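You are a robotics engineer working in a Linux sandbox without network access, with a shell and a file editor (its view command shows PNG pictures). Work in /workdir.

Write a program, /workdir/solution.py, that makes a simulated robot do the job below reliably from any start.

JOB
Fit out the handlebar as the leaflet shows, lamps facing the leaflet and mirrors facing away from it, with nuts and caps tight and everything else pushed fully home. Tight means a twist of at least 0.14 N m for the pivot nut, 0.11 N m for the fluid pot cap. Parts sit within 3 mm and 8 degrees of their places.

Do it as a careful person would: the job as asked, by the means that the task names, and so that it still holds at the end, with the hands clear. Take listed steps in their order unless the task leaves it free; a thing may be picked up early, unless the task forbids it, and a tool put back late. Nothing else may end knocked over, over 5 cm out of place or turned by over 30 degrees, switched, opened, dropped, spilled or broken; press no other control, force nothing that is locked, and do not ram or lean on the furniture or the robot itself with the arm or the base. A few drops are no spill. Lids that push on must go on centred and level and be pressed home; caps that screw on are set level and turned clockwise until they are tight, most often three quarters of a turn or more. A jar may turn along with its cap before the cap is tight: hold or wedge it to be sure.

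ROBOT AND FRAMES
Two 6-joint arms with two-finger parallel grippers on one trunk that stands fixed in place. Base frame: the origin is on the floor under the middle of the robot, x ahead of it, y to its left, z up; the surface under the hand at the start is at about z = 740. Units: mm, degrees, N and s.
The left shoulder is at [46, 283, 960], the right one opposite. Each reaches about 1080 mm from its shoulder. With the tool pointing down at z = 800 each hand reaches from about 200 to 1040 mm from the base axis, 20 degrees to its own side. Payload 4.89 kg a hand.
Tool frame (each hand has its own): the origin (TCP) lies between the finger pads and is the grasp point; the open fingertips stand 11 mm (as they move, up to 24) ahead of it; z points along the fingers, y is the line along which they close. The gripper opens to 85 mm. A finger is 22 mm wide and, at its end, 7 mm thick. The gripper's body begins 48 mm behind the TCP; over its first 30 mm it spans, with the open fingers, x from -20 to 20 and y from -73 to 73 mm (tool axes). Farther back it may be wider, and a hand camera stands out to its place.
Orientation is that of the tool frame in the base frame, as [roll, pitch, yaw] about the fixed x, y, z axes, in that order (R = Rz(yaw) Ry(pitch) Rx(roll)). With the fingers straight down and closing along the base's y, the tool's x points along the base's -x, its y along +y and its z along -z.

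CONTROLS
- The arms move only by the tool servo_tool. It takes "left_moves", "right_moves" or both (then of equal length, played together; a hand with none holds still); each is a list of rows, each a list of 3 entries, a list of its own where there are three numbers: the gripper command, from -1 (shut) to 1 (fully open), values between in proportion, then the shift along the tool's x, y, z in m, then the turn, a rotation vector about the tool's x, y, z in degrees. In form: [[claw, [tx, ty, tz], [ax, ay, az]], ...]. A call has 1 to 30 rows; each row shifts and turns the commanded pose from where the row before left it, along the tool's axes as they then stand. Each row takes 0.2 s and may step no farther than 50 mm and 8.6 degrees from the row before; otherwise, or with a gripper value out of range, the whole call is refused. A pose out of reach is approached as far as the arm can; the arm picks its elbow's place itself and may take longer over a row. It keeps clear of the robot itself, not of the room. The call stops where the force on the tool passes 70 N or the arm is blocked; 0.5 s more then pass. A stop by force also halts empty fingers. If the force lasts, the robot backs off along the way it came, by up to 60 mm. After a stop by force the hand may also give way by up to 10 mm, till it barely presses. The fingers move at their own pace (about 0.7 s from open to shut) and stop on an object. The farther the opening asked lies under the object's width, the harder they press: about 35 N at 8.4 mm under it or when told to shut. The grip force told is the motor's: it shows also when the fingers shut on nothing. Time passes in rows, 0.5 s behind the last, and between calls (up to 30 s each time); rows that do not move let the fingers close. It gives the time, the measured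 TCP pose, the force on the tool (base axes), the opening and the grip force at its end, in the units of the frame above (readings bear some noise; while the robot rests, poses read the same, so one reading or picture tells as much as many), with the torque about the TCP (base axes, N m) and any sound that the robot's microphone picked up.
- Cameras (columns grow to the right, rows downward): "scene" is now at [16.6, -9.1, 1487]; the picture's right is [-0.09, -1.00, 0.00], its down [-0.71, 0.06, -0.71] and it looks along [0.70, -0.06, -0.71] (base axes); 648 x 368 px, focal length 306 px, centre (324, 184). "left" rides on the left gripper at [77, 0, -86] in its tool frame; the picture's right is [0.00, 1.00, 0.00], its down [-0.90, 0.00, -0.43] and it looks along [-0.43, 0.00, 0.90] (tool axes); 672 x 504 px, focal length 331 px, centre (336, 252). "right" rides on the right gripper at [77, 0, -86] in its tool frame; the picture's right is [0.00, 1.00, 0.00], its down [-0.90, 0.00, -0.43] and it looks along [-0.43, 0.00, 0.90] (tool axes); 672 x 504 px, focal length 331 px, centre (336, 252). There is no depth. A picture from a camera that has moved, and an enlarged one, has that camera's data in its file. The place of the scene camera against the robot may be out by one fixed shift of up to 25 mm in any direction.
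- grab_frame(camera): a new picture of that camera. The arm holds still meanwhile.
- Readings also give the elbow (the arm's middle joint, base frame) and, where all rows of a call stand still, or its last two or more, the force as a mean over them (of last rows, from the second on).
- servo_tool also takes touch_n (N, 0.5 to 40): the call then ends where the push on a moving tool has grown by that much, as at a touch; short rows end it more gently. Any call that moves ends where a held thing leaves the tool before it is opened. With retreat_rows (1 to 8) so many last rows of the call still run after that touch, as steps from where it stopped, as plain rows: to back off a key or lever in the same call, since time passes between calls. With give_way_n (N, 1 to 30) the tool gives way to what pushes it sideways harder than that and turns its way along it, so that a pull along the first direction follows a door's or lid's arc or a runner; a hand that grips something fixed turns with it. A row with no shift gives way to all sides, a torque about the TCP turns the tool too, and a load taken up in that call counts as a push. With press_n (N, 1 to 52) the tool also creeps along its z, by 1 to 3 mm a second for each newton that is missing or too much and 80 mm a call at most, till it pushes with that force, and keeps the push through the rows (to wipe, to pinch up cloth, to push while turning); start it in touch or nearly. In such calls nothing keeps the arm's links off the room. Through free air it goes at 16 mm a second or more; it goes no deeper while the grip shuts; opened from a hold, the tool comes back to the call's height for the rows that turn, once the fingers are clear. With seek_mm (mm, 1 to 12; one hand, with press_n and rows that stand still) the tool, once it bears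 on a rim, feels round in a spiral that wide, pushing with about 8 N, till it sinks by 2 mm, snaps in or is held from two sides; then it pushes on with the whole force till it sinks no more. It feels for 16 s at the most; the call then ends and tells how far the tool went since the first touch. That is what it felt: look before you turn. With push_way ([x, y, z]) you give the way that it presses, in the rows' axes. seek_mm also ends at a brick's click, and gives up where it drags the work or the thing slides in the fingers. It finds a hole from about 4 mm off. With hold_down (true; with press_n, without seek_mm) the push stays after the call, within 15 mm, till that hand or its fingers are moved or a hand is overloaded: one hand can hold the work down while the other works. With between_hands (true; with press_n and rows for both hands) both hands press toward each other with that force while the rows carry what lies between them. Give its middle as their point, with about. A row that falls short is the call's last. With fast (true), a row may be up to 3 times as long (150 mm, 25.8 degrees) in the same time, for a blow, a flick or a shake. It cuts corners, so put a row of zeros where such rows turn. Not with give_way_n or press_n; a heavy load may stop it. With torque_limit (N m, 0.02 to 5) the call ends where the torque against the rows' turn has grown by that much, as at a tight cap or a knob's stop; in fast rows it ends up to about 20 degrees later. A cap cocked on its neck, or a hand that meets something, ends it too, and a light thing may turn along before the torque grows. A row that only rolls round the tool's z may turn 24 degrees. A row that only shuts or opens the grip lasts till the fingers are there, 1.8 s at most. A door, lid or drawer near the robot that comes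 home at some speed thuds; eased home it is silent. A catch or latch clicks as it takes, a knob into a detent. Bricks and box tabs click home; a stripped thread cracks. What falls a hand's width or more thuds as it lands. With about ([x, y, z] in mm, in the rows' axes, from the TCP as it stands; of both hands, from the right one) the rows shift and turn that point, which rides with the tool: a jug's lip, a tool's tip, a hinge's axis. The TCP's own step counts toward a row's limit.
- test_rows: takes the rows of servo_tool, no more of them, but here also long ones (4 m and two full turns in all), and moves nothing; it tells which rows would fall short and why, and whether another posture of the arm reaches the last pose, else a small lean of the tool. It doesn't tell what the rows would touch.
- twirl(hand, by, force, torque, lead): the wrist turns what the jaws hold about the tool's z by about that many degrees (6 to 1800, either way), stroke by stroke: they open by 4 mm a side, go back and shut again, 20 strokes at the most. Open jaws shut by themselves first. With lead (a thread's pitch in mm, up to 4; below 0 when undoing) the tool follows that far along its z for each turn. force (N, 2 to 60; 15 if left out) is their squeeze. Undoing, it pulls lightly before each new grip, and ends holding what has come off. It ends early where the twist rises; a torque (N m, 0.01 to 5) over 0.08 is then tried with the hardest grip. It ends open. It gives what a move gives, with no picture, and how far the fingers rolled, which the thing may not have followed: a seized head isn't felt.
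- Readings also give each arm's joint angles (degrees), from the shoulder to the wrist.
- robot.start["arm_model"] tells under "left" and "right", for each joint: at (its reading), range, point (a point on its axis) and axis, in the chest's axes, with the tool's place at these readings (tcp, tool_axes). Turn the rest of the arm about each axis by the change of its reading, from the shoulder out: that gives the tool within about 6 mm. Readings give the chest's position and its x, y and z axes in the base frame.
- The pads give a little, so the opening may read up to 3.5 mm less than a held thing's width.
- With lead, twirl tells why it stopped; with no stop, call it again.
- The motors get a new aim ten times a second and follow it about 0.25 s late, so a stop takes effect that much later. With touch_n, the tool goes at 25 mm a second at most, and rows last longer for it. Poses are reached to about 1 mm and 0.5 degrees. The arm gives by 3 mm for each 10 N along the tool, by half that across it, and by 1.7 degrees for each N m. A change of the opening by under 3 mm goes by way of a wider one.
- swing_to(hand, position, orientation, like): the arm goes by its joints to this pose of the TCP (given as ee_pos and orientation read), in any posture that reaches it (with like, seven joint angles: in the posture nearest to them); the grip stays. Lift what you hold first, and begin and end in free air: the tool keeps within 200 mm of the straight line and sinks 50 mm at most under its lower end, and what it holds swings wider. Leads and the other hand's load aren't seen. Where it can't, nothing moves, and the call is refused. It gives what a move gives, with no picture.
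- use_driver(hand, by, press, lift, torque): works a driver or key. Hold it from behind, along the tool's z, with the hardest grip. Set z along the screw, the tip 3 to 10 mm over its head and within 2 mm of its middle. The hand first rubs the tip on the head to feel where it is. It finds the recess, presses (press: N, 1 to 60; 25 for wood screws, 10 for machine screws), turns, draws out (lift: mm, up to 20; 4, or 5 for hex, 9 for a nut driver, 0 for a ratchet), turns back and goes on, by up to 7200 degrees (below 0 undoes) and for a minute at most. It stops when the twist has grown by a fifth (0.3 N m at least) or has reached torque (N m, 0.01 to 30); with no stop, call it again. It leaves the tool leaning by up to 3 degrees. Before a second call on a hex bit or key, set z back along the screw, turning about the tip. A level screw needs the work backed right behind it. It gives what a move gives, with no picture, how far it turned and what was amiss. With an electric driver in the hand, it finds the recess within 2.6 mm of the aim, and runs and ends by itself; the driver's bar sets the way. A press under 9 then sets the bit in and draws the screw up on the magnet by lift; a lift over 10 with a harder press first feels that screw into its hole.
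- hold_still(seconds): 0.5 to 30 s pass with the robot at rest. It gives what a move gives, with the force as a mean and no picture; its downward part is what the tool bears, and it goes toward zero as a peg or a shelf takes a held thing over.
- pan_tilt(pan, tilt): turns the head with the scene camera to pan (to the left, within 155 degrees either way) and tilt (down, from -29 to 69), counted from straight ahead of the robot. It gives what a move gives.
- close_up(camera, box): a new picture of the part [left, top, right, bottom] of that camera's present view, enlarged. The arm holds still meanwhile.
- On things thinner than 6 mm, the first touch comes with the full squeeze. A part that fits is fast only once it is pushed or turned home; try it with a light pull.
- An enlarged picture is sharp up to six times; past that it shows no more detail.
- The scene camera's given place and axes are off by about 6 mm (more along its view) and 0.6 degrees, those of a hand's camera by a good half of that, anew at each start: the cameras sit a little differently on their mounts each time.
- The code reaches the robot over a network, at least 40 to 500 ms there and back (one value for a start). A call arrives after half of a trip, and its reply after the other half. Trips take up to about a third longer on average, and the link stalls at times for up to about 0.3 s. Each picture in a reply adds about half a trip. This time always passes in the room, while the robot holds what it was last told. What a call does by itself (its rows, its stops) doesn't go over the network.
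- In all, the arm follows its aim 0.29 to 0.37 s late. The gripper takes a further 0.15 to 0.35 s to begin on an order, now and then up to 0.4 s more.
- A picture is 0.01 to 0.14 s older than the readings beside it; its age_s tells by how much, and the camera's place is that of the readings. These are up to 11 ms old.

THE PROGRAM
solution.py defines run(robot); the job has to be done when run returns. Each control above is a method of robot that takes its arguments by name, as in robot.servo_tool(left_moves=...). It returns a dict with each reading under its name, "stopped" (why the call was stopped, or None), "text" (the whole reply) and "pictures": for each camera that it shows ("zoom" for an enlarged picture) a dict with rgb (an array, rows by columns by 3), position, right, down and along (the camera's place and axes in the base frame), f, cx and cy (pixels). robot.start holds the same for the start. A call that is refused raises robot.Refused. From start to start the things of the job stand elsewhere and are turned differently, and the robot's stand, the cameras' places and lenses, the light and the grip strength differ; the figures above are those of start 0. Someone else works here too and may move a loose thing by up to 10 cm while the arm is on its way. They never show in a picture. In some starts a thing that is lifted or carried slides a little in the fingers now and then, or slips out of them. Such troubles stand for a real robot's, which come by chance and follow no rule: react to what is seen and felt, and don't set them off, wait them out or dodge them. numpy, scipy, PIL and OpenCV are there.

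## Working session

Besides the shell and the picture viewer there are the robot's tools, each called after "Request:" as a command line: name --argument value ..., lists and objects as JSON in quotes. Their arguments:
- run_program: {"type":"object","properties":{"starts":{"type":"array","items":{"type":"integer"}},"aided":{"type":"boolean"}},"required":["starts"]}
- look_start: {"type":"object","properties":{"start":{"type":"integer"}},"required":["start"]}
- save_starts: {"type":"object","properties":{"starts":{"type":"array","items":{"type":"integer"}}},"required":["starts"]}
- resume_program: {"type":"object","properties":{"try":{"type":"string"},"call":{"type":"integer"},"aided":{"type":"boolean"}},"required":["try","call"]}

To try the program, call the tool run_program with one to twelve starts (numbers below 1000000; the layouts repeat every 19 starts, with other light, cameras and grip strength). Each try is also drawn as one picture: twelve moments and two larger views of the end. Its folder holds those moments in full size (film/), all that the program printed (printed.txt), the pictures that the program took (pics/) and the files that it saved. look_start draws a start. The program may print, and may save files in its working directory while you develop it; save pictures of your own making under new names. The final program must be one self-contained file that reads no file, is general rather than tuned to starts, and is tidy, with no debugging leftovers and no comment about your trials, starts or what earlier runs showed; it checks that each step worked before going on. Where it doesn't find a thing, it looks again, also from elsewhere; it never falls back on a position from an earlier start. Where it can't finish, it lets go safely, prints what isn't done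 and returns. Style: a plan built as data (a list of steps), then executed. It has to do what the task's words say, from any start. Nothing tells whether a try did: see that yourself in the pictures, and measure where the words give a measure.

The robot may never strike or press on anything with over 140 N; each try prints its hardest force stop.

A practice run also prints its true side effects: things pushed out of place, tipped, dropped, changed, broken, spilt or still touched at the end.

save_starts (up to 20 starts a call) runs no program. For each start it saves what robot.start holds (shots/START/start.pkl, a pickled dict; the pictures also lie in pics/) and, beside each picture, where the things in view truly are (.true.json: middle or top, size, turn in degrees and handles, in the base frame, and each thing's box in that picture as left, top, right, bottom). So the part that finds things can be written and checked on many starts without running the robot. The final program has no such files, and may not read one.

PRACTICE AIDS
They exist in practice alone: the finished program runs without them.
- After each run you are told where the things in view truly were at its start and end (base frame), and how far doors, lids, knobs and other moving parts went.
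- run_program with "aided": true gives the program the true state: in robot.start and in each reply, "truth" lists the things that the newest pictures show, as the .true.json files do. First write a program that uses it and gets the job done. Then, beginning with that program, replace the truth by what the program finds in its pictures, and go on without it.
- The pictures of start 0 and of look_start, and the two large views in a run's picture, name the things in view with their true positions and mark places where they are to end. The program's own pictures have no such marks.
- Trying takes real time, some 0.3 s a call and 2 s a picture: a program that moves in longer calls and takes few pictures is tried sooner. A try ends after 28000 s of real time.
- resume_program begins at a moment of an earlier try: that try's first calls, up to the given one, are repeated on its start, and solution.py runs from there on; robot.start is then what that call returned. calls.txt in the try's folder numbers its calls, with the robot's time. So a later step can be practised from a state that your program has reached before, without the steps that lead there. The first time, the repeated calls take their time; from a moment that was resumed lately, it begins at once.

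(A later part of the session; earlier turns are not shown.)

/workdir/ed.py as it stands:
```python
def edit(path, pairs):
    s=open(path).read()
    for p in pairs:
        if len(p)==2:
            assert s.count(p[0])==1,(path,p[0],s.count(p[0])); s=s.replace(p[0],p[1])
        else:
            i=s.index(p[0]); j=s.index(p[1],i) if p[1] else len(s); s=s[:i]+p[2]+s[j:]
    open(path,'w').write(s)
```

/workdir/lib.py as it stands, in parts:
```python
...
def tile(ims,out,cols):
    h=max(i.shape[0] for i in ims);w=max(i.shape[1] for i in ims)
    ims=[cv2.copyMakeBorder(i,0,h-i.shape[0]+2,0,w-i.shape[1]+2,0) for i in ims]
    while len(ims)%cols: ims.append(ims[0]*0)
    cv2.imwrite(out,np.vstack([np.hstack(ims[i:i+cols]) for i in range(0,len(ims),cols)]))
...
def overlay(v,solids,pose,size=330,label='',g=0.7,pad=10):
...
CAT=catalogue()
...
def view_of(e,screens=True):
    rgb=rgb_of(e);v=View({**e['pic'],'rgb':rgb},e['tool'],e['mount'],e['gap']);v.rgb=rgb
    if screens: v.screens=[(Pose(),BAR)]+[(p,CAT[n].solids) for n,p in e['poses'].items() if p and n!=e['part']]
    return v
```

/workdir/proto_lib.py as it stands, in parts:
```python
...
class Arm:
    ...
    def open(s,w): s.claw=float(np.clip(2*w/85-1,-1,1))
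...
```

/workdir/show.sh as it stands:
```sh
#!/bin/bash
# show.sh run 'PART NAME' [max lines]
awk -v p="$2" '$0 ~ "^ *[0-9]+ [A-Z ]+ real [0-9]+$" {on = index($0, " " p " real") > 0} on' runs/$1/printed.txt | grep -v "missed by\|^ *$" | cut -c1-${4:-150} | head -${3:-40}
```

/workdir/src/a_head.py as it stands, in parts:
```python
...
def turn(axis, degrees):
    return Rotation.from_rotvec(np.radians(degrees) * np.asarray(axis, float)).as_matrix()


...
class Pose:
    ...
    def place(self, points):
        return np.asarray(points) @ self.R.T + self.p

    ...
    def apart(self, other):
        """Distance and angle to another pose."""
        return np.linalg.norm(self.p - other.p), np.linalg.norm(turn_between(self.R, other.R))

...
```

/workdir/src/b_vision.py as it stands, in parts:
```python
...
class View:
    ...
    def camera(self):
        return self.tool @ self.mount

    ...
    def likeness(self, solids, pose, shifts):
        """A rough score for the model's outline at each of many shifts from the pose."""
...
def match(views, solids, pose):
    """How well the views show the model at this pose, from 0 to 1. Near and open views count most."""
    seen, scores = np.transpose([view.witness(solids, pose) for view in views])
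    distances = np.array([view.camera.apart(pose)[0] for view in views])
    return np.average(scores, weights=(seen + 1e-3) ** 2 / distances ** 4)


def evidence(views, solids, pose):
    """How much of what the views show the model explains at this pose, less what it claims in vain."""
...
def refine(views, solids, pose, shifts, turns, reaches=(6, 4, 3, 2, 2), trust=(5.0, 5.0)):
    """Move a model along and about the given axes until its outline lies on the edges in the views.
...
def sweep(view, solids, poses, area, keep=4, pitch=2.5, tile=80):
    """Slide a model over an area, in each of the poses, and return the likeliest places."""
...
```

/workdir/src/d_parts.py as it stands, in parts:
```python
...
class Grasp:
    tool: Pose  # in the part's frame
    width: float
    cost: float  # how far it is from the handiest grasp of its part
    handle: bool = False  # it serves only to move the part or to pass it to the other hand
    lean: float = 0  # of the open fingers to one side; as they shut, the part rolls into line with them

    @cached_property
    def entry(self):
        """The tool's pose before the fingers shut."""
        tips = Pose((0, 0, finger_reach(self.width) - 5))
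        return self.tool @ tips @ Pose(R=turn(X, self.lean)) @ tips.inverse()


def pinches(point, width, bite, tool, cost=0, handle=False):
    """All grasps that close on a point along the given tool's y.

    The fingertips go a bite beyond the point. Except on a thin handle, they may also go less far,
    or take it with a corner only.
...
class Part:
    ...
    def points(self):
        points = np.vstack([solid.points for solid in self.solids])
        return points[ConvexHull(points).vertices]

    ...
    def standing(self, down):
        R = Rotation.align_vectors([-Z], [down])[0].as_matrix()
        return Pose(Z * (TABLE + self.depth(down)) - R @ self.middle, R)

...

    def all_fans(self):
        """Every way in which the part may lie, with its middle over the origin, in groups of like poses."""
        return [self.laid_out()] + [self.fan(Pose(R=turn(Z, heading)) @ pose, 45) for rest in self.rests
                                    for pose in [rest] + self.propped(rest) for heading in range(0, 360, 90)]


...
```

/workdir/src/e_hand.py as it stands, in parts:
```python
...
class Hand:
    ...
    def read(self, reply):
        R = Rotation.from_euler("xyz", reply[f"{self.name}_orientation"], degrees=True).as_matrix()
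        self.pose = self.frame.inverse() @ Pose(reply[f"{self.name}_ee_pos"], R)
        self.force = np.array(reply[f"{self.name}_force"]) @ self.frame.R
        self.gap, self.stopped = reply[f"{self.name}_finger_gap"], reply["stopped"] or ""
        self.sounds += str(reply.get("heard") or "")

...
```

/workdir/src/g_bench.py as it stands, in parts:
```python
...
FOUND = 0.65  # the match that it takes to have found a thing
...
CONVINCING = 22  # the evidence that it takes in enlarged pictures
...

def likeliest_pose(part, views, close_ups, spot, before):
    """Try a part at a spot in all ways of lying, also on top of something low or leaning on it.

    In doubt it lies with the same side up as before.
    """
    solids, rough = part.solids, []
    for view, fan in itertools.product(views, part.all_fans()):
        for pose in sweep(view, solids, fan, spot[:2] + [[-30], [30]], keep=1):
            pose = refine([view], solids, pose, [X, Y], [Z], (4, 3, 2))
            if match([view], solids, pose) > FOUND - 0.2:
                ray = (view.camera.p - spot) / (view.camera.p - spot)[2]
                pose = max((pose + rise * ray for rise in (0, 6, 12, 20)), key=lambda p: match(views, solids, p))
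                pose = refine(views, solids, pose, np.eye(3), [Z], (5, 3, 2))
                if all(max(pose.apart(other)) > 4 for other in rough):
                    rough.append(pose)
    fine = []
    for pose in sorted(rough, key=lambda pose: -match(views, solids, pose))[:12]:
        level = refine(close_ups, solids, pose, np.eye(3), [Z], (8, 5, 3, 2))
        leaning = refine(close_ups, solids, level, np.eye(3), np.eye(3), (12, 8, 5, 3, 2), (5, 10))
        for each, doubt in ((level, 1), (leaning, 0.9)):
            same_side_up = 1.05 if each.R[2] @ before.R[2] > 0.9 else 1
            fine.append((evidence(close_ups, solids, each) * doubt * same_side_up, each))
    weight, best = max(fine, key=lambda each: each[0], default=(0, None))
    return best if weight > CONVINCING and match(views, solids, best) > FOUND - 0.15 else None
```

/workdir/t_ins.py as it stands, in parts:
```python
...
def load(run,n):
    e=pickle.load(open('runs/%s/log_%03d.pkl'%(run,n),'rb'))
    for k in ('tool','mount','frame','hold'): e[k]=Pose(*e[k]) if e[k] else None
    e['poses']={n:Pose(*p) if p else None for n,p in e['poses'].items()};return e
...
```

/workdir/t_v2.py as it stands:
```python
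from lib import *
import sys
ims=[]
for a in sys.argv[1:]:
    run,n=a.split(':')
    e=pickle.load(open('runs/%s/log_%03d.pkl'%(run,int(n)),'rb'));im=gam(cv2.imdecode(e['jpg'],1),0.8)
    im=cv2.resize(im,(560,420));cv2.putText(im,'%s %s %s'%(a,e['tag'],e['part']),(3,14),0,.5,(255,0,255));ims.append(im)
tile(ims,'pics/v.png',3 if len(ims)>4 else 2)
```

```bash
cd /workdir; ./show.sh 028_start108 'LEFT LEVER' 20 170; ./show.sh 028_start108 'RIGHT LEVER' 30 170; ./show.sh 028_start108 'RIGHT NUT' 60 170
```

```text
 350 LEFT LEVER real 577
 355    #40 sight true [660.0, 148.0, 755.0] 90.0 180 minus est [-0.2, -0.1, -0.6]
 355    sighted left [-84.1, 115.2, -91.0] [0.0, 0.0, -0.4] grasp cost 0.0 lean 0 w 20.8 tilt 0 twist 90
 362    #41 note_looks true [660.0, 148.0, 755.0] 91.0 180 minus est [-0.1, -0.2, -0.4]
 362    looks 0.92 [0.7, -0.2, -0.3] [1.3, 0.1, 0.2]
left lever: it is not between the fingers
 368    SEARCH left lever
 415    inspected #48 [-79.0, 166.0, -85.0] -> [-82.0, 100.8, -91.5] [0.0, 0.0, 0.9] down [-0.0, -0.0, -1.0] cpu 34
 452    #49 sight true [660.0, 134.0, 755.0] 92.0 180 minus est [-0.9, 0.0, -0.1]
 452    sighted left [-82.1, 100.5, -91.5] [0.0, 0.0, 0.8] grasp cost 0.0 lean -10 w 20.8 tilt 0 twist 89
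 459    #50 note_looks true [661.0, 134.0, 756.0] 93.0 171 minus est [-0.2, 0.4, 0.3]
 459    looks 0.86 [0.8, 0.2, 0.4] [1.4, 0.2, 1.1]
 462    picked gap 20.8
 467    #51 measure_hold true [799.0, 161.0, 866.0] 92.0 172 minus est [-1.2, 0.2, -9.7]
 467    SLID [4.1, -0.0, 0.1] [-0.0, -11.7, -0.0]
 473    feel [0.4, -1.2, 0.8] F [0, 0, 1] gap 20.8 S
 474    press [0.4, -1.1, 0.7] F [-4, 2, 17] gap 20.8 
 476    unload [0.4, -1.2, 0.8] F [1, 0, 0] gap 20.8 
 480    home? match 0.91 short -0.9
 480 RIGHT LEVER real 813
 491    #53 sight true [650.0, -236.0, 755.0] -90.0 0 minus est [-0.0, -0.0, -1.0]
 491    sighted right [-95.3, -123.5, -91.0] [0.0, 0.0, 1.3] grasp cost 0.0 lean 0 w 20.8 tilt 0 twist -91
 497    #54 note_looks true [650.0, -236.0, 755.0] -90.0 0 minus est [-0.3, -0.0, -1.1]
 497    looks 0.89 [0.2, -0.0, 0.2] [-1.6, 0.2, -0.5]
 500    picked gap 20.8
 506    #55 measure_hold true [799.0, -240.0, 871.0] -91.0 4 minus est [-0.3, -0.2, -4.8]
 506    SLID [1.2, -0.0, 0.4] [0.0, -4.5, -0.0]
 511    feel [0.2, 0.1, -0.6] F [0, 2, 4] gap 20.8 
 512    press [0.3, -0.0, -0.8] F [-6, 2, 17] gap 20.8 
 514    unload [0.3, 0.1, -0.8] F [0, 1, 2] gap 20.8 
 518    home? match 0.83 short 0.1
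 518 RIGHT NUT real 865
 522    #57 sight true [591.0, -147.0, 750.0] -88.0 0 minus est [-0.1, 0.0, -1.1]
 522    sighted right [-148.8, -107.8, -100.0] [0.0, 0.0, 0.7] grasp cost 0.0 lean 0 w 20 tilt 0 twist -90
 529    #58 note_looks true [593.0, -147.0, 750.0] -87.0 0 minus est [0.4, 0.5, -1.1]
 529    looks 0.78 [-0.3, 0.4, 0.0] [0.3, 0.0, 0.0]
 531    picked gap 20.6
 536    #59 measure_hold true [796.0, -167.0, 881.0] -88.0 0 minus est [-0.0, -0.1, -0.9]
 538    feel [0.2, 0.5, 5.5] F [-1, 1, 1] gap 20.6 S
 546    seek [0.5, 0.7, 3.4] F [2, 0, 0] gap 20.9 S
 589       rolled 720.0
 640       rolled 720.0
 691       rolled 620.0
 691    twirl 2060 False [55.7, -127.8, 37.0] [-17.4, 178.3, -0.3] 31.8
 781       rolled 720.0
 808       rolled 180.0
 808    twirl 900 False [55.2, -125.9, 35.2] [126.4, 128.0, 0.7] 31.7
right nut: it does not come tight
 817    #60 sight true [796.0, -168.0, 856.0] -109.0 0 minus est [-0.0, -0.5, -4.5]
 817    sighted right [56.5, -127.3, 9.4] [0.1, -1.2, 0.2] grasp cost 0.0 lean 0 w 20 tilt 1 twist -90
 824    #61 note_looks true [796.0, -168.0, 856.0] -109.0 0 minus est [0.0, -0.5, -4.5]
 824    looks 0.73 [-0.2, -1.3, -1.5] [0.6, -0.1, 0.0]
 824    picked gap 20.6
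 826    feel [0.3, 0.4, 5.4] F [0, -1, 1] gap 20.6 S
 827    feel [0.3, 0.4, 5.1] F [-1, 0, 1] gap 20.6 S
 833    seek [0.5, 0.0, 4.3] F [2, 1, 0] gap 20.6 S
 863       rolled 266.0
 863    STOP the twist at the wrist rose to the torque asked for [56.2, -128.1, 40.9] [12.4, 178.2, 0.8] 31.3
 863    twirl 2060 True [56.2, -128.1, 40.9] [12.4, 178.2, 0.8] 31.3
 925       rolled -711.0
 991       rolled -720.0
1056       rolled -720.0
1056    twirl -2170 False [55.3, -128.1, 47.5] [-176.4, 28.5, -1.8] 31.1
right nut: it has jammed on its thread
1063    #62 sight true [796.0, -168.0, 862.0] 148.0 0 minus est [-0.0, 0.2, 0.6]
1063    sighted right [56.5, -128.0, 10.3] [0.4, -1.8, 0.5] grasp cost 0.0 lean 0 w 20 tilt 1 twist -90
1069    #63 note_looks true [796.0, -168.0, 862.0] 148.0 0 minus est [-0.1, 0.1, 0.6]
1069    looks 0.78 [-0.1, 0.8, 1.3] [-0.0, -0.4, 0.0]
1069    picked gap 20.9
1071    feel [0.5, -0.1, 10.9] F [3, -1, 6] gap 20.1 S
1071    #64 measure_hold true [796.0, -168.0, 862.0] 154.0 0 minus est [0.0, 0.4, -6.0]
1071    SLID [0.4, 0.0, 5.9] [0.0, -0.2, 0.0]
1073    STOP stopped in row 3 (right hand): the held thing left the tool; the commanded pose is now the measured one [55.6, -126.6, 63.6] [-126.7, 127.5, -0.0] 0.2
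right nut: stopped in row 3 (right hand): the held thing left the tool; the commanded pose is now the measured one
1079    #65 sight true [796.0, -168.0, 862.0] 154.0 0 minus est [0.5, -0.8, -15.8]
1079    sighted right [55.7, -127.0, 26.7] [0.4, -0.2, -0.4] grasp cost 0.0 lean 0 w 20 tilt 0 twist -89
right nut: it is not between the fingers
1090    SEARCH right nut
1107    inspected #72 [95.0, -130.0, -90.0] -> None down  cpu 0
1131    inspected #81 [85.0, -18.0, -90.0] -> None down  cpu 2
right nut: it is not to be seen
1149    SEARCH right nut
1175    inspected #95 [87.0, -126.0, -90.0] -> None down  cpu 0
1195    inspected #103 [88.0, -7.0, -90.0] -> None down  cpu 0
right nut: it is not to be seen
1640 RIGHT NUT real 2337
1640    SEARCH right nut
1670    inspected #161 [88.0, -128.0, -90.0] -> None down  cpu 0
1690    inspected #169 [86.0, -15.0, -90.0] -> None down  cpu 0
right nut: it is not to be seen
1697    SEARCH right nut
```

```bash
cd /workdir && ./show.sh 028_start108 'LEFT NUT' 45 170; ./show.sh 028_start114 'RIGHT SWITCH POD' 14 190; for s in 107 112 113 115 116 117; do echo "== $s"; grep -E "^[a-z ]+: |SLID|SEARCH|SET DOWN|HAND OVER" runs/028_start$s/printed.txt | cut -c1-130; done
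```

```text
1202 LEFT NUT real 1750
1212    #106 sight true [530.0, 74.0, 750.0] -99.0 0 minus est [0.2, 0.1, -0.8]
1212    sighted left [-210.0, 112.7, -100.0] [0.0, 0.0, 0.1] grasp cost 0.0 lean 0 w 20 tilt 0 twist 89
1218    #107 note_looks true [530.0, 74.0, 750.0] -99.0 0 minus est [-0.4, 0.9, -0.8]
1218    looks 0.97 [0.1, 0.4, 0.1] [-0.1, -0.0, 0.0]
1221    picked gap 20.4
1226    #108 measure_hold true [796.0, 87.0, 880.0] -99.0 0 minus est [-0.3, -0.3, -0.7]
1228    feel [0.0, -0.4, 6.0] F [-1, 0, 0] gap 20.0 S
1235    seek [-0.0, -0.5, 5.3] F [1, 0, 1] gap 20.0 S
1286       rolled 720.0
1338       rolled 720.0
1379       rolled 620.0
1379    twirl 2060 False [55.9, 128.3, 37.0] [178.2, 16.3, 0.5] 31.3
1427       rolled 118.0
1427    STOP it turns too hard, or the strokes slip, at about 0.20 N m [56.0, 127.8, 37.6] [69.3, 166.1, -0.6] 31.5
1488       rolled 720.0
1497       rolled 62.0
1497    twirl 900 False [55.9, 128.4, 37.3] [142.7, 108.0, -0.8] 31.5
left nut: it does not come tight
1502    #109 sight true [796.0, 88.0, 856.0] -119.0 0 minus est [0.1, 0.2, -6.1]
1502    sighted left [56.0, 127.5, 11.3] [-0.3, -0.7, -0.3] grasp cost 0.0 lean 0 w 20 tilt 0 twist 90
1509    #110 note_looks true [796.0, 88.0, 856.0] -119.0 0 minus est [0.1, 0.2, -6.1]
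1509    looks 0.31 [-0.5, 0.7, -0.4] [-0.5, -0.1, 0.0]
1509    picked gap 20.6
1510    feel [0.9, -0.9, 11.6] F [-1, 0, 7] gap 0.1 S
left nut: it is not between the fingers
1517    #111 sight true [796.0, 88.0, 856.0] -119.0 0 minus est [-0.7, 0.6, -12.4]
1517    sighted left [56.9, 127.1, 17.6] [-0.2, -0.9, -0.2] grasp cost 0.0 lean 0 w 20 tilt 0 twist 90
left nut: it is not between the fingers
1528    SEARCH left nut
1545    inspected #118 [91.0, 126.0, -90.0] -> None down  cpu 0
1569    inspected #127 [81.0, 23.0, -90.0] -> None down  cpu 4
left nut: it is not to be seen
1589    SEARCH left nut
1614    inspected #141 [85.0, 130.0, -90.0] -> None down  cpu 0
1633    inspected #149 [84.0, 13.0, -90.0] -> None down  cpu 0
left nut: it is not to be seen
  88 RIGHT SWITCH POD real 192
 123    #16 sight true [551.0, -198.0, 766.0] -4.0 90 minus est [0.7, -0.4, -0.6]
 123    sighted right [-187.9, -158.1, -78.0] [0.0, 0.0, -4.0] grasp cost 0.0 lean 0 w 47.5 tilt 0 twist -86
 130    #17 note_looks true [550.0, -198.0, 766.0] -4.0 90 minus est [-0.8, -0.3, -0.6]
 130    looks 0.92 [-0.4, 0.8, -0.9] [-0.8, -0.2, 0.2]
 133    STOP stopped in row 9 (right hand): the held thing left the tool; the commanded pose is now the measured one [-189.9, -158.1, 0.5] [122.4, -131.7, -0.1] 0.2
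right switch pod: stopped in row 9 (right hand): the held thing left the tool; the commanded pose is now the measured one
 138    SEARCH right switch pod
 160    inspected #24 [-137.0, -52.0, -84.0] -> [-136.4, -51.8, -84.2] [87.8, -23.3, -23.3] down [-0.0, -1.0, -0.0] cpu 14
 182    #25 sight true [600.0, -94.0, 756.0] -30.0 180 minus est [-0.0, 0.1, -0.3]
 182    sighted right [-136.4, -51.4, -84.2] [87.8, -23.5, -23.5] grasp cost 125.0 lean 10 w 47.5 tilt 45 twist -60
 190    #26 note_looks true [601.0, -93.0, 756.0] -33.0 179 minus est [-0.5, 1.7, -0.6]
 190    looks 0.92 [-1.6, 0.3, -1.9] [-0.3, 3.9, -5.0]
 192    picked gap 47.5
== 107
 440    SLID [-0.8, 0.0, -1.0] [-0.0, 2.6, -0.0]
 478    SET DOWN None
 502    SEARCH right nut
== 112
== 113
 491    SLID [0.3, 0.0, 2.3] [0.0, -0.3, -0.0]
== 115
right switch pod: the hand met something on the way to it
left cap: it is not between the fingers
 898    SEARCH left cap
 940    SET DOWN None
 959    SEARCH left cap
display: the hand met something on the way to it
== 116
 175    SLID [-0.7, 0.0, 11.3] [-0.0, -0.9, -0.0]
== 117
```

```bash
cd /workdir && timeout 100 python3 t_v2.py 028_start114:26 028_start114:28 028_start114:29 028_start114:30 028_start114:31 028_start114:33; cat t_ins.py; cat ins_cases.txt; python3 - <<'EOF'
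import pickle
e=pickle.load(open('/workdir/runs/028_start114/log_033.pkl','rb'))
print([t for t in e['truth'] if 'pod' in t['name']])
EOF
```

```text
"""replay inspections from logs"""
from lib import *
import sys,time
TR={'pod':'switch pod','grip':'ribbed grip','weight':'weight','lever':'lever','nut':'nut','cap':'cap','key':'key','display':'display','indicator':'indicator','headlamp':'headl','mirror':'mirror'}
def load(run,n):
    e=pickle.load(open('runs/%s/log_%03d.pkl'%(run,n),'rb'))
    for k in ('tool','mount','frame','hold'): e[k]=Pose(*e[k]) if e[k] else None
    e['poses']={n:Pose(*p) if p else None for n,p in e['poses'].items()};return e
for a in sys.argv[1:]:
    run,n=a.split(':');n=int(n);L={k:load(run,k) for k in range(n-5,n+1)};e=L[n]
    E=[x for x in L.values() if np.array_equal(x['spot'],e['spot']) and x['tag'] in('zoom','tour')];p=CAT[e['part']]
    V=[view_of(x) for x in E if x['tag']!='zoom'];C=[view_of(x) for x in E if x['tag']=='zoom'];t=time.time()
    if not V or not C: continue
    r=likeliest_pose(p,V,C,e['spot'],Pose(*e['before']));W=e['frame'].place(e['spot'])
    T=[t for x in E for t in x['truth'] if TR[p.name.split()[-1]] in t['name'] and np.linalg.norm(W-t['centre'])<80]
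    tr=min(T or [None],key=lambda t:t and np.linalg.norm(W-t['centre']))
    s='%s %s '%(a[1:].replace('_start','/'),p.name)
    if r:
        mid=e['frame'].place(r.place((p.points.max(0)+p.points.min(0))/2))
        s+='d%s m%.2f e%d '%((-r.R[2]).round(2).tolist(),match(V,p.solids,r),evidence(C,p.solids,r))+('err %s tilt %d'%((tr['centre']-mid).round().astype(int).tolist(),tr['tilt']) if tr else 'FALSE?')
    else: s+='None '+('MISSED %s %d'%(tr['centre'],tr['tilt']) if tr else '')
    if r or tr: print(s.replace('-0.0,','0,').replace('0.0,','0,').replace('-0.0]','0]'),flush=True)
024_start10:28 024_start10:35 024_start10:41 024_start10:48 024_start10:73 024_start10:80 024_start10:95 024_start10:105 024_start10:114 024_start10:124 024_start10:133 024_start10:145 024_start10:155 024_start10:187 024_start10:204 024_start10:210 024_start22:130 024_start22:336 024_start22:342 024_start22:350 024_start22:357 024_start22:363 024_start22:369 024_start22:376 024_start22:391 024_start22:410 024_start22:420 024_start22:430 024_start22:464 024_start22:472 024_start22:540 024_start23:32 024_start23:153 024_start23:163 024_start23:178 024_start23:188 024_start23:198 024_start23:230 024_start23:249 024_start25:24 024_start25:34 024_start25:50 024_start25:60 024_start25:73 024_start25:83 024_start25:175 024_start25:183 024_start25:198 024_start25:208 024_start25:218 024_start25:247 024_start25:257 024_start25:268 024_start25:278 024_start26:24 024_start26:57 024_start26:77 024_start26:120 024_start26:134 024_start26:144 024_start26:154 024_start26:179 024_start26:193 024_start26:199 024_start26:214 024_start26:286 024_start26:341 024_start26:367 024_start28:32 024_start28:42 024_start28:49 024_start28:55 024_start28:62 024_start28:85 024_start28:98 024_start28:119 024_start28:129 024_start28:151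 024_start28:161 024_start28:169 024_start28:180 024_start28:187 024_start28:209 025_start22:24 025_start22:34 025_start22:54 025_start22:136 025_start22:149 025_start22:162 025_start22:192 025_start23:24 025_start23:34 025_start23:42 025_start23:49 025_start23:72 025_start23:85 025_start23:98 025_start23:110 025_start26:24 025_start26:31 025_start26:37 025_start26:44 025_start26:53 025_start26:71 025_start26:84 025_start26:97 025_start26:138 025_start29:22 025_start29:38 025_start29:54 025_start29:72 025_start29:78[{'name': 'yellow-button switch pod', 'centre': [551.0, 126.0, 764.0], 'size': [48.0, 48.0, 32.0], 'yaw': -167.0, 'tilt': 90, 'foot_top_z': [740.0, 788.0]}, {'name': 'red-button switch pod', 'centre': [677.0, -159.0, 769.0], 'size': [47.0, 52.0, 32.0], 'yaw': -116.0, 'tilt': 145, 'foot_top_z': [739.0, 799.0]}]
```

View /workdir/pics/v.png

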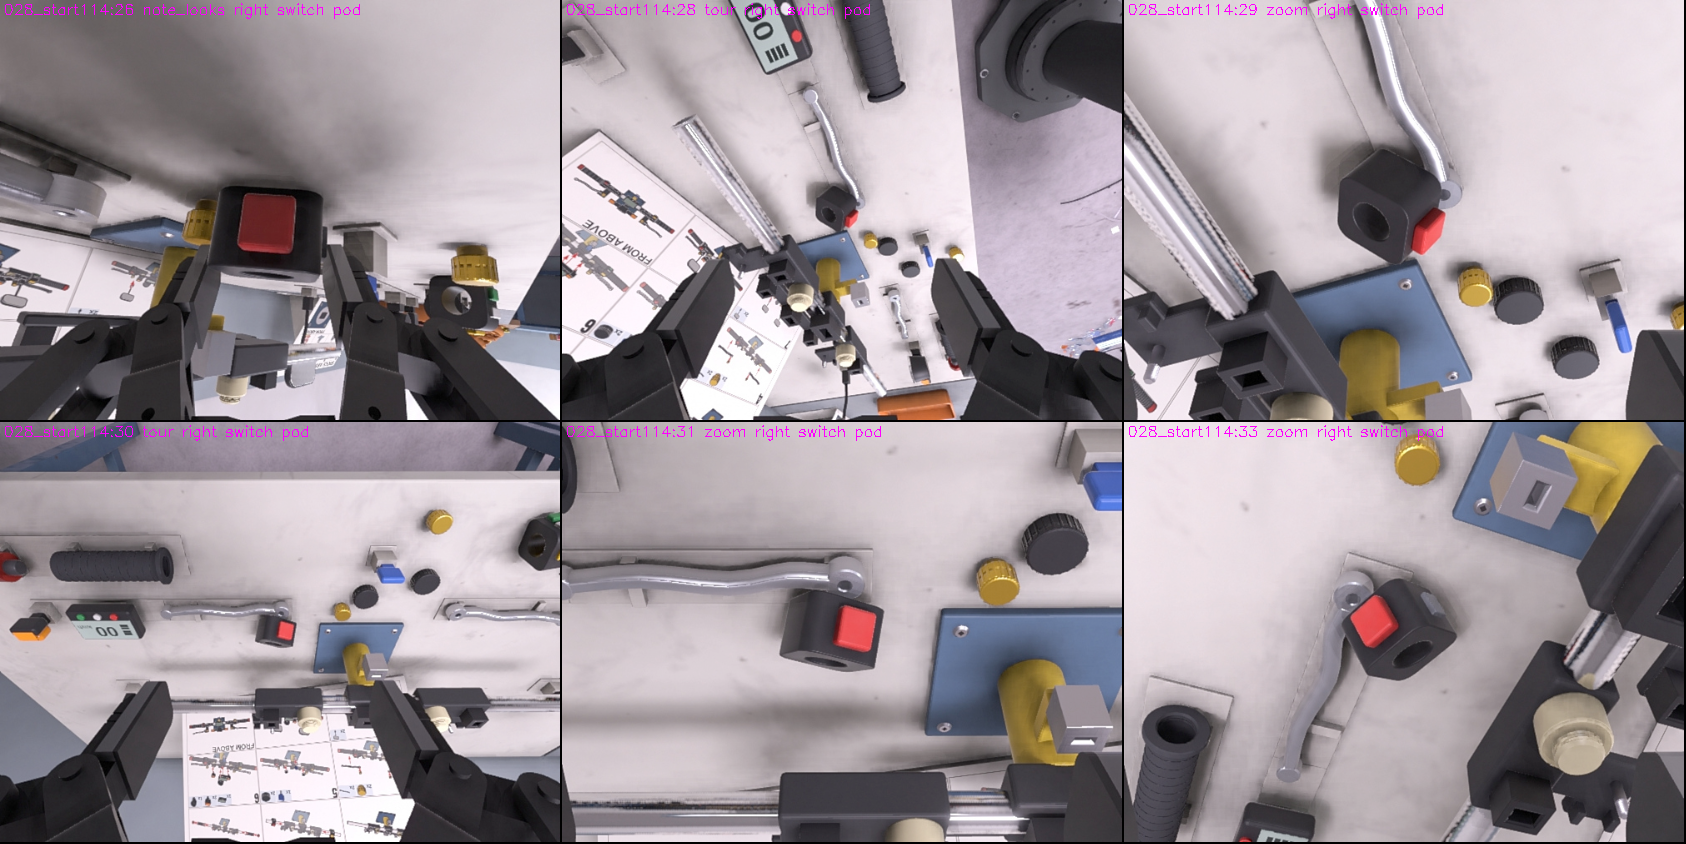

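```bash
cd /workdir && cat > t_any.py <<'EOF'
from lib import *
import sys,time
TR={'pod':'switch pod','grip':'ribbed grip','weight':'weight','lever':'lever','nut':'nut','cap':'cap','key':'key','display':'display','indicator':'indicator','headlamp':'headl','mirror':'mirror'}
def load(run,n):
    e=pickle.load(open('runs/%s/log_%03d.pkl'%(run,n),'rb'))
    for k in ('tool','mount','frame','hold'): e[k]=Pose(*e[k]) if e[k] else None
    e['poses']={n:Pose(*p) if p else None for n,p in e['poses'].items()};return e
def tilted(part,count):
    n=np.arange(count)+0.5;z=1-2*n/count;a=n*np.pi*(3-5**.5);downs=[]
    for down in np.c_[np.sqrt(1-z*z)*np.cos(a),np.sqrt(1-z*z)*np.sin(a),z]:
        if len(part.spins)==1 or all(spin.place(down)@o<0.99 for o in downs for spin in part.spins): downs.append(down)
    return [part.standing(d) for d in downs]
def anyway(part,views,spot,count,keep):
    centre=spot*(1,1,0);shifts=np.array([(x,y,0) for x in np.arange(-20,21,2.5) for y in np.arange(-20,21,2.5)]);hits=[]
    for rest in tilted(part,count):
        for h in range(0,360,STEP):
            pose=Pose(centre,turn(Z,h))@rest
            s=sum(v.likeness(part.solids,pose,shifts) for v in views);hits.append((s.max(),pose+shifts[s.argmax()]))
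    return [p for _,p in sorted(hits,key=lambda h:-h[0])[:keep]]
COUNT,STEP=int(sys.argv[1]),int(sys.argv[2])
for a in sys.argv[3:]:
    run,n=a.split(':');n=int(n);L={k:load(run,k) for k in range(n-5,n+1)};e=L[n]
    E=[x for x in L.values() if np.array_equal(x['spot'],e['spot']) and x['tag'] in('zoom','tour')];p=CAT[e['part']]
    V=[view_of(x) for x in E if x['tag']!='zoom'];C=[view_of(x) for x in E if x['tag']=='zoom'];t=time.time()
    W=e['frame'].place(e['spot']);T=[t for x in E for t in x['truth'] if TR[p.name.split()[-1]] in t['name'] and np.linalg.norm(W-t['centre'])<80]
    tr=min(T or [None],key=lambda t:t and np.linalg.norm(W-t['centre']))
    G=anyway(p,V,e['spot'],COUNT,40);t1=time.time()
    R=[refine(V,p.solids,g,np.eye(3),np.eye(3),(5,3,2),(5,10)) for g in G];M=[match(V,p.solids,r) for r in R];o=np.argsort(M)[::-1]
    F=[refine(C,p.solids,R[i],np.eye(3),np.eye(3),(8,5,3,2),(5,10)) for i in o[:6]];ev=[evidence(C,p.solids,f) for f in F];r=F[np.argmax(ev)]
    mid=e['frame'].place(r.place((p.points.max(0)+p.points.min(0))/2))
    print(a,p.name,'%.0f+%.0fs'%(t1-t,time.time()-t1),'ranks',o[:6].tolist(),'ev',np.round(ev).astype(int).tolist(),'m %.2f'%match(V,p.solids,r),'down',(-r.R[2]).round(2).tolist(),('err %s tilt %d'%((tr['centre']-mid).round().astype(int).tolist(),tr['tilt']) if tr else 'FALSE?'),flush=True)
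    tile([overlay(c,p.solids,r) for c in C],'pics/t.png',3)
EOF
(timeout 280 python3 t_any.py 100 20 028_start114:53 028_start114:71 028_start114:85 028_start114:45 028_start114:24 > /tmp/p1.txt 2>&1 &); timeout 280 python3 t_any.py 180 15 028_start114:53 028_start114:71 028_start114:85 028_start114:33; cat /tmp/p1.txt
```

```text
(no output)
```

```bash
cd /workdir && cat > /tmp/prof.py <<'EOF'
import sys;sys.path.insert(0,'/workdir')
from lib import *
import cProfile,pstats
def load(run,n):
    e=pickle.load(open('runs/%s/log_%03d.pkl'%(run,n),'rb'))
    for k in ('tool','mount','frame','hold'): e[k]=Pose(*e[k]) if e[k] else None
    e['poses']={n:Pose(*p) if p else None for n,p in e['poses'].items()};return e
V=[view_of(load('028_start114',n)) for n in (28,30,32)];p=CAT['right switch pod']
shifts=np.array([(x,y,0) for x in np.arange(-20,21,2.5) for y in np.arange(-20,21,2.5)]);pose=Pose((-63,-119,-71))
def f():
    for i in range(20):
        V[0].likeness(p.solids,pose,shifts)
f();cProfile.run('f()','/tmp/o');pstats.Stats('/tmp/o').sort_stats('cumtime').print_stats(12)
EOF
timeout 100 python3 /tmp/prof.py | tail -20 | cut -c1-140
```

```text
         7444 function calls in 0.018 seconds

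   Ordered by: cumulative time
   List reduced from 102 to 12 due to restriction <12>

   ncalls  tottime  percall  cumtime  percall filename:lineno(function)
        1    0.000    0.000    0.017    0.017 {built-in method builtins.exec}
        1    0.000    0.000    0.017    0.017 <string>:1(<module>)
        1    0.000    0.000    0.017    0.017 /tmp/prof.py:10(f)
       20    0.004    0.000    0.017    0.001 <string>:288(likeness)
       20    0.002    0.000    0.008    0.000 <string>:211(outline)
       60    0.005    0.000    0.005    0.000 <string>:185(project)
       60    0.001    0.000    0.002    0.000 <string>:105(hides)
      240    0.001    0.000    0.001    0.000 {method 'reduce' of 'numpy.ufunc' objects}
       40    0.000    0.000    0.001    0.000 {method 'clip' of 'numpy.ndarray' objects}
      100    0.000    0.000    0.001    0.000 <string>:181(camera)
```

```bash
cd /workdir && python3 - <<'EOF'
from ed import edit
edit('t_any.py',[("    for rest in tilted(part,count):","COUNT,STEP","""    poses=[Pose(centre,turn(Z,h))@rest for rest in tilted(part,count) for h in range(0,360,STEP)]
    S=sum(np.array([v.likeness(part.solids,pose,shifts) for pose in poses]) for v in views)
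    return [poses[i]+shifts[S[i].argmax()] for i in np.argsort(-S.max(axis=1))[:keep]]
""")])
EOF
(timeout 200 python3 t_any.py 100 20 028_start114:53 028_start114:71 028_start114:85 028_start114:45 028_start114:24 > /tmp/p1.txt 2>&1 &); timeout 200 python3 t_any.py 180 15 028_start114:53 028_start114:71 028_start114:85 028_start114:33; cat /tmp/p1.txt
```

```text
028_start114:53 right switch pod 9+3s ranks [19, 20, 9, 26, 2, 21] ev [185, 185, 186, 192, 185, 185] m 0.90 down [-0.08, -0.82, -0.57] err [0, 0, 0] tilt 145
028_start114:71 right switch pod 9+3s ranks [27, 15, 5, 23, 6, 11] ev [187, 187, 187, 187, 132, 131] m 0.90 down [-0.09, -0.82, -0.57] err [0, 0, -1] tilt 145
028_start114:85 right switch pod 10+3s ranks [27, 8, 26, 3, 31, 20] ev [183, 183, 184, 183, 183, 183] m 0.90 down [-0.08, -0.82, -0.57] err [-1, 0, 0] tilt 145
028_start114:33 right switch pod 10+3s ranks [23, 21, 5, 19, 2, 1] ev [184, 183, 183, 183, 183, 183] m 0.89 down [-0.08, -0.82, -0.56] err [-1, 0, 0] tilt 145
028_start114:53 right switch pod 4+3s ranks [8, 36, 1, 9, 39, 11] ev [185, 185, 191, 185, 131, 131] m 0.90 down [-0.08, -0.82, -0.57] err [0, 0, 0] tilt 145
028_start114:71 right switch pod 4+3s ranks [3, 1, 0, 8, 19, 22] ev [187, 187, 132, 187, 132, 187] m 0.90 down [-0.09, -0.82, -0.57] err [0, 0, -1] tilt 145
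028_start114:85 right switch pod 4+3s ranks [5, 1, 7, 15, 0, 14] ev [183, 184, 183, 183, 133, 133] m 0.89 down [-0.08, -0.82, -0.57] err [-1, 0, 0] tilt 145
028_start114:45 right switch pod 4+3s ranks [29, 22, 26, 28, 1, 15] ev [-1, -10, 5, 7, -32, -33] m 0.64 down [0.24, -0.24, 0.94] FALSE?
028_start114:24 right switch pod 4+3s ranks [6, 3, 0, 14, 20, 18] ev [160, 158, 160, 111, 112, 160] m 0.85 down [0.0, -1.0, -0.0] err [0, 0, 0] tilt 180
```

```bash
cd /workdir && grep -h "STOP.*\(twist\|turns too hard\|thread\|strokes\)" runs/02*/printed.txt | sed 's/^ *[0-9]* *STOP //; s/ \[.*//' | sort | uniq -c; grep -h "home? match" runs/02[2468]*/printed.txt | awk '{print $4}' | sort -n | head -30 | tr '\n' ' '; cat > /tmp/e3.py <<'EOF'
import sys; sys.path.insert(0,'/workdir')
from ed import edit
edit('src/d_parts.py',[
('''    def all_fans(self):''','''    @cached_property
    def tumbles(self):
        """Poses in all attitudes, some 20 degrees apart, in which the part touches the table."""
        downs = []
        for n, height in enumerate(np.linspace(-0.99, 0.99, 100)):
            down = turn(Z, 137.5 * n) @ (np.sqrt(1 - height ** 2), 0, height)
            if all(spin.place(down) @ other < 0.98 for other in downs for spin in self.spins):
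                downs.append(down)
        return [Pose(R=turn(Z, heading)) @ rest for rest in map(self.standing, downs) for heading in range(0, 360, 20)]

    def all_fans(self):'''),
])
edit('src/g_bench.py',[
('def likeliest_pose(',None,'''def lying_poses(part, views, spot):
    """The likeliest poses of a part that lies at a spot in one of its usual ways, maybe on top of something low."""
    solids, found = part.solids, []
    for view, fan in itertools.product(views, part.all_fans()):
        for pose in sweep(view, solids, fan, spot[:2] + [[-30], [30]], keep=1):
            pose = refine([view], solids, pose, [X, Y], [Z], (4, 3, 2))
            if match([view], solids, pose) > FOUND - 0.2:
                ray = (view.camera.p - spot) / (view.camera.p - spot)[2]
                pose = max((pose + rise * ray for rise in (0, 6, 12, 20)), key=lambda p: match(views, solids, p))
                pose = refine(views, solids, pose, np.eye(3), [Z], (5, 3, 2))
                if all(max(pose.apart(other)) > 4 for other in found):
                    found.append(pose)
    return sorted(found, key=lambda pose: -match(views, solids, pose))[:12]


def leaning_poses(part, views, spot):
    """The likeliest poses of a part that leans against something at a spot."""
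    poses = [pose + spot * (1, 1, 0) for pose in part.tumbles]
    shifts = np.array([(x, y, 0) for x, y in itertools.product(np.arange(-20, 21, 2.5), repeat=2)])
    scores = sum(np.array([view.likeness(part.solids, pose, shifts) for pose in poses]) for view in views)
    found = [refine(views, part.solids, poses[n] + shifts[scores[n].argmax()], np.eye(3), np.eye(3), (5, 3, 2), (5, 10))
             for n in np.argsort(-scores.max(axis=1))[:30]]
    return sorted(found, key=lambda pose: -match(views, part.solids, pose))[:5]


def likeliest_pose(part, views, close_ups, spot, before):
    """How a part lies at a spot, if it does. In doubt it lies level, and with the same side up as before."""
    solids = part.solids

    def weighed(pose, turns, doubt):
        pose = refine(close_ups, solids, pose, np.eye(3), turns, (12, 8, 5, 3, 2)[len(turns) == 1:], (5, 10))
        same_side_up = 1.05 if pose.R[2] @ before.R[2] > 0.9 else 1
        return evidence(close_ups, solids, pose) * doubt * same_side_up, pose

    options = [weighed(pose, [Z], 1) for pose in lying_poses(part, views, spot)]
    options += [weighed(pose, np.eye(3), 0.9) for _, pose in options]
    options += [weighed(pose, np.eye(3), 0.8) for pose in leaning_poses(part, views, spot)]
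    weight, best = max(options, key=lambda option: option[0])
    return best if weight > CONVINCING and match(views, solids, best) > FOUND - 0.15 else None
'''),
])
EOF
cp -r src /tmp/src_before && python3 /tmp/e3.py && python3 - <<'EOF'
c=open('/workdir/ins_cases.txt').read().split()
c=['028_start114:33','028_start114:45','028_start108:48','028_start108:72','028_start108:81','026_start108:89','026_start108:96','026_start108:129','026_start107:58']+c
open('/workdir/ins_cases.txt','w').write(' '.join(c))
open('/tmp/c1','w').write(' '.join(c[0::2]));open('/tmp/c2','w').write(' '.join(c[1::2]))
EOF
mkdir -p /tmp/frozen && (timeout 1500 python3 t_ins.py $(cat /tmp/c1) > /tmp/i1.txt 2>&1 &); (timeout 1500 python3 t_ins.py $(cat /tmp/c2) > /tmp/i2.txt 2>&1 &); sleep 5
```

```text
      2 it turns too hard, or the strokes slip, at about 0.20 N m
     62 the twist at the wrist rose to the torque asked for
0.06 0.44 0.45 0.46 0.47 0.47 0.48 0.48 0.49 0.49 0.50 0.50 0.52 0.53 0.54 0.54 0.54 0.54 0.54 0.56 0.56 0.57 0.58 0.60 0.60 0.61 0.63 0.63 0.63 0.63 
```

```bash
cd /workdir && for f in runs/02[2468]*/printed.txt; do awk -v f=$f '/^ *[0-9]+ [A-Z ]+ real/{p=$3; s=0} /rolled/{s+=$3} /twirl [0-9-]+ /{if($3==900 || $4=="True") printf "%s %s:%s:%d\n", p, $3, $4, s; s=0}' $f; done | sort | awk '{split($2,a,":"); k=$1" "a[1]" "a[2]; v[k]=v[k]" "a[3]} END{for(k in v) print k, v[k]}'; grep -B3 -A4 "turns too hard" runs/02[2467]*/printed.txt | cut -c1-170
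```

```text
NUT 2060 True  266
CAP 900 True  103 103 104 104 105 106 106 107 108 108 108 109 110 126 127 127 129 129 129 130 130 130 131 131 131 133 133 134 137
NUT 900 False  900 900
NUT 900 True  103 104 104 105 105 105 106 106 107 107 107 107 108 108 109 114 126 128 128 130 130 134 134 149 186 197 224 284 318 336 406 552
runs/022_start58/printed.txt- 550       rolled 620.0
runs/022_start58/printed.txt- 550    twirl 2060 False [56.4, -127.7, 37.7] [-16.5, 178.4, -1.0] 31.0
runs/022_start58/printed.txt- 610       rolled 170.0
runs/022_start58/printed.txt: 610    STOP it turns too hard, or the strokes slip, at about 0.20 N m [55.9, -126.8, 37.3] [97.3, 151.3, -0.3] 31.1
runs/022_start58/printed.txt- 625       rolled 27.0
runs/022_start58/printed.txt- 625    STOP the twist at the wrist rose to the torque asked for [56.7, -127.2, 37.4] [143.5, 108.5, -0.1] 31.1
runs/022_start58/printed.txt- 625    twirl 900 True [56.7, -127.2, 37.4] [143.5, 108.5, -0.1] 31.1
runs/022_start58/printed.txt- 627    #51 check_home true [796.0, -168.0, 856.0] -117.0 0 minus est [-0.0, -0.5, -5.1]
```

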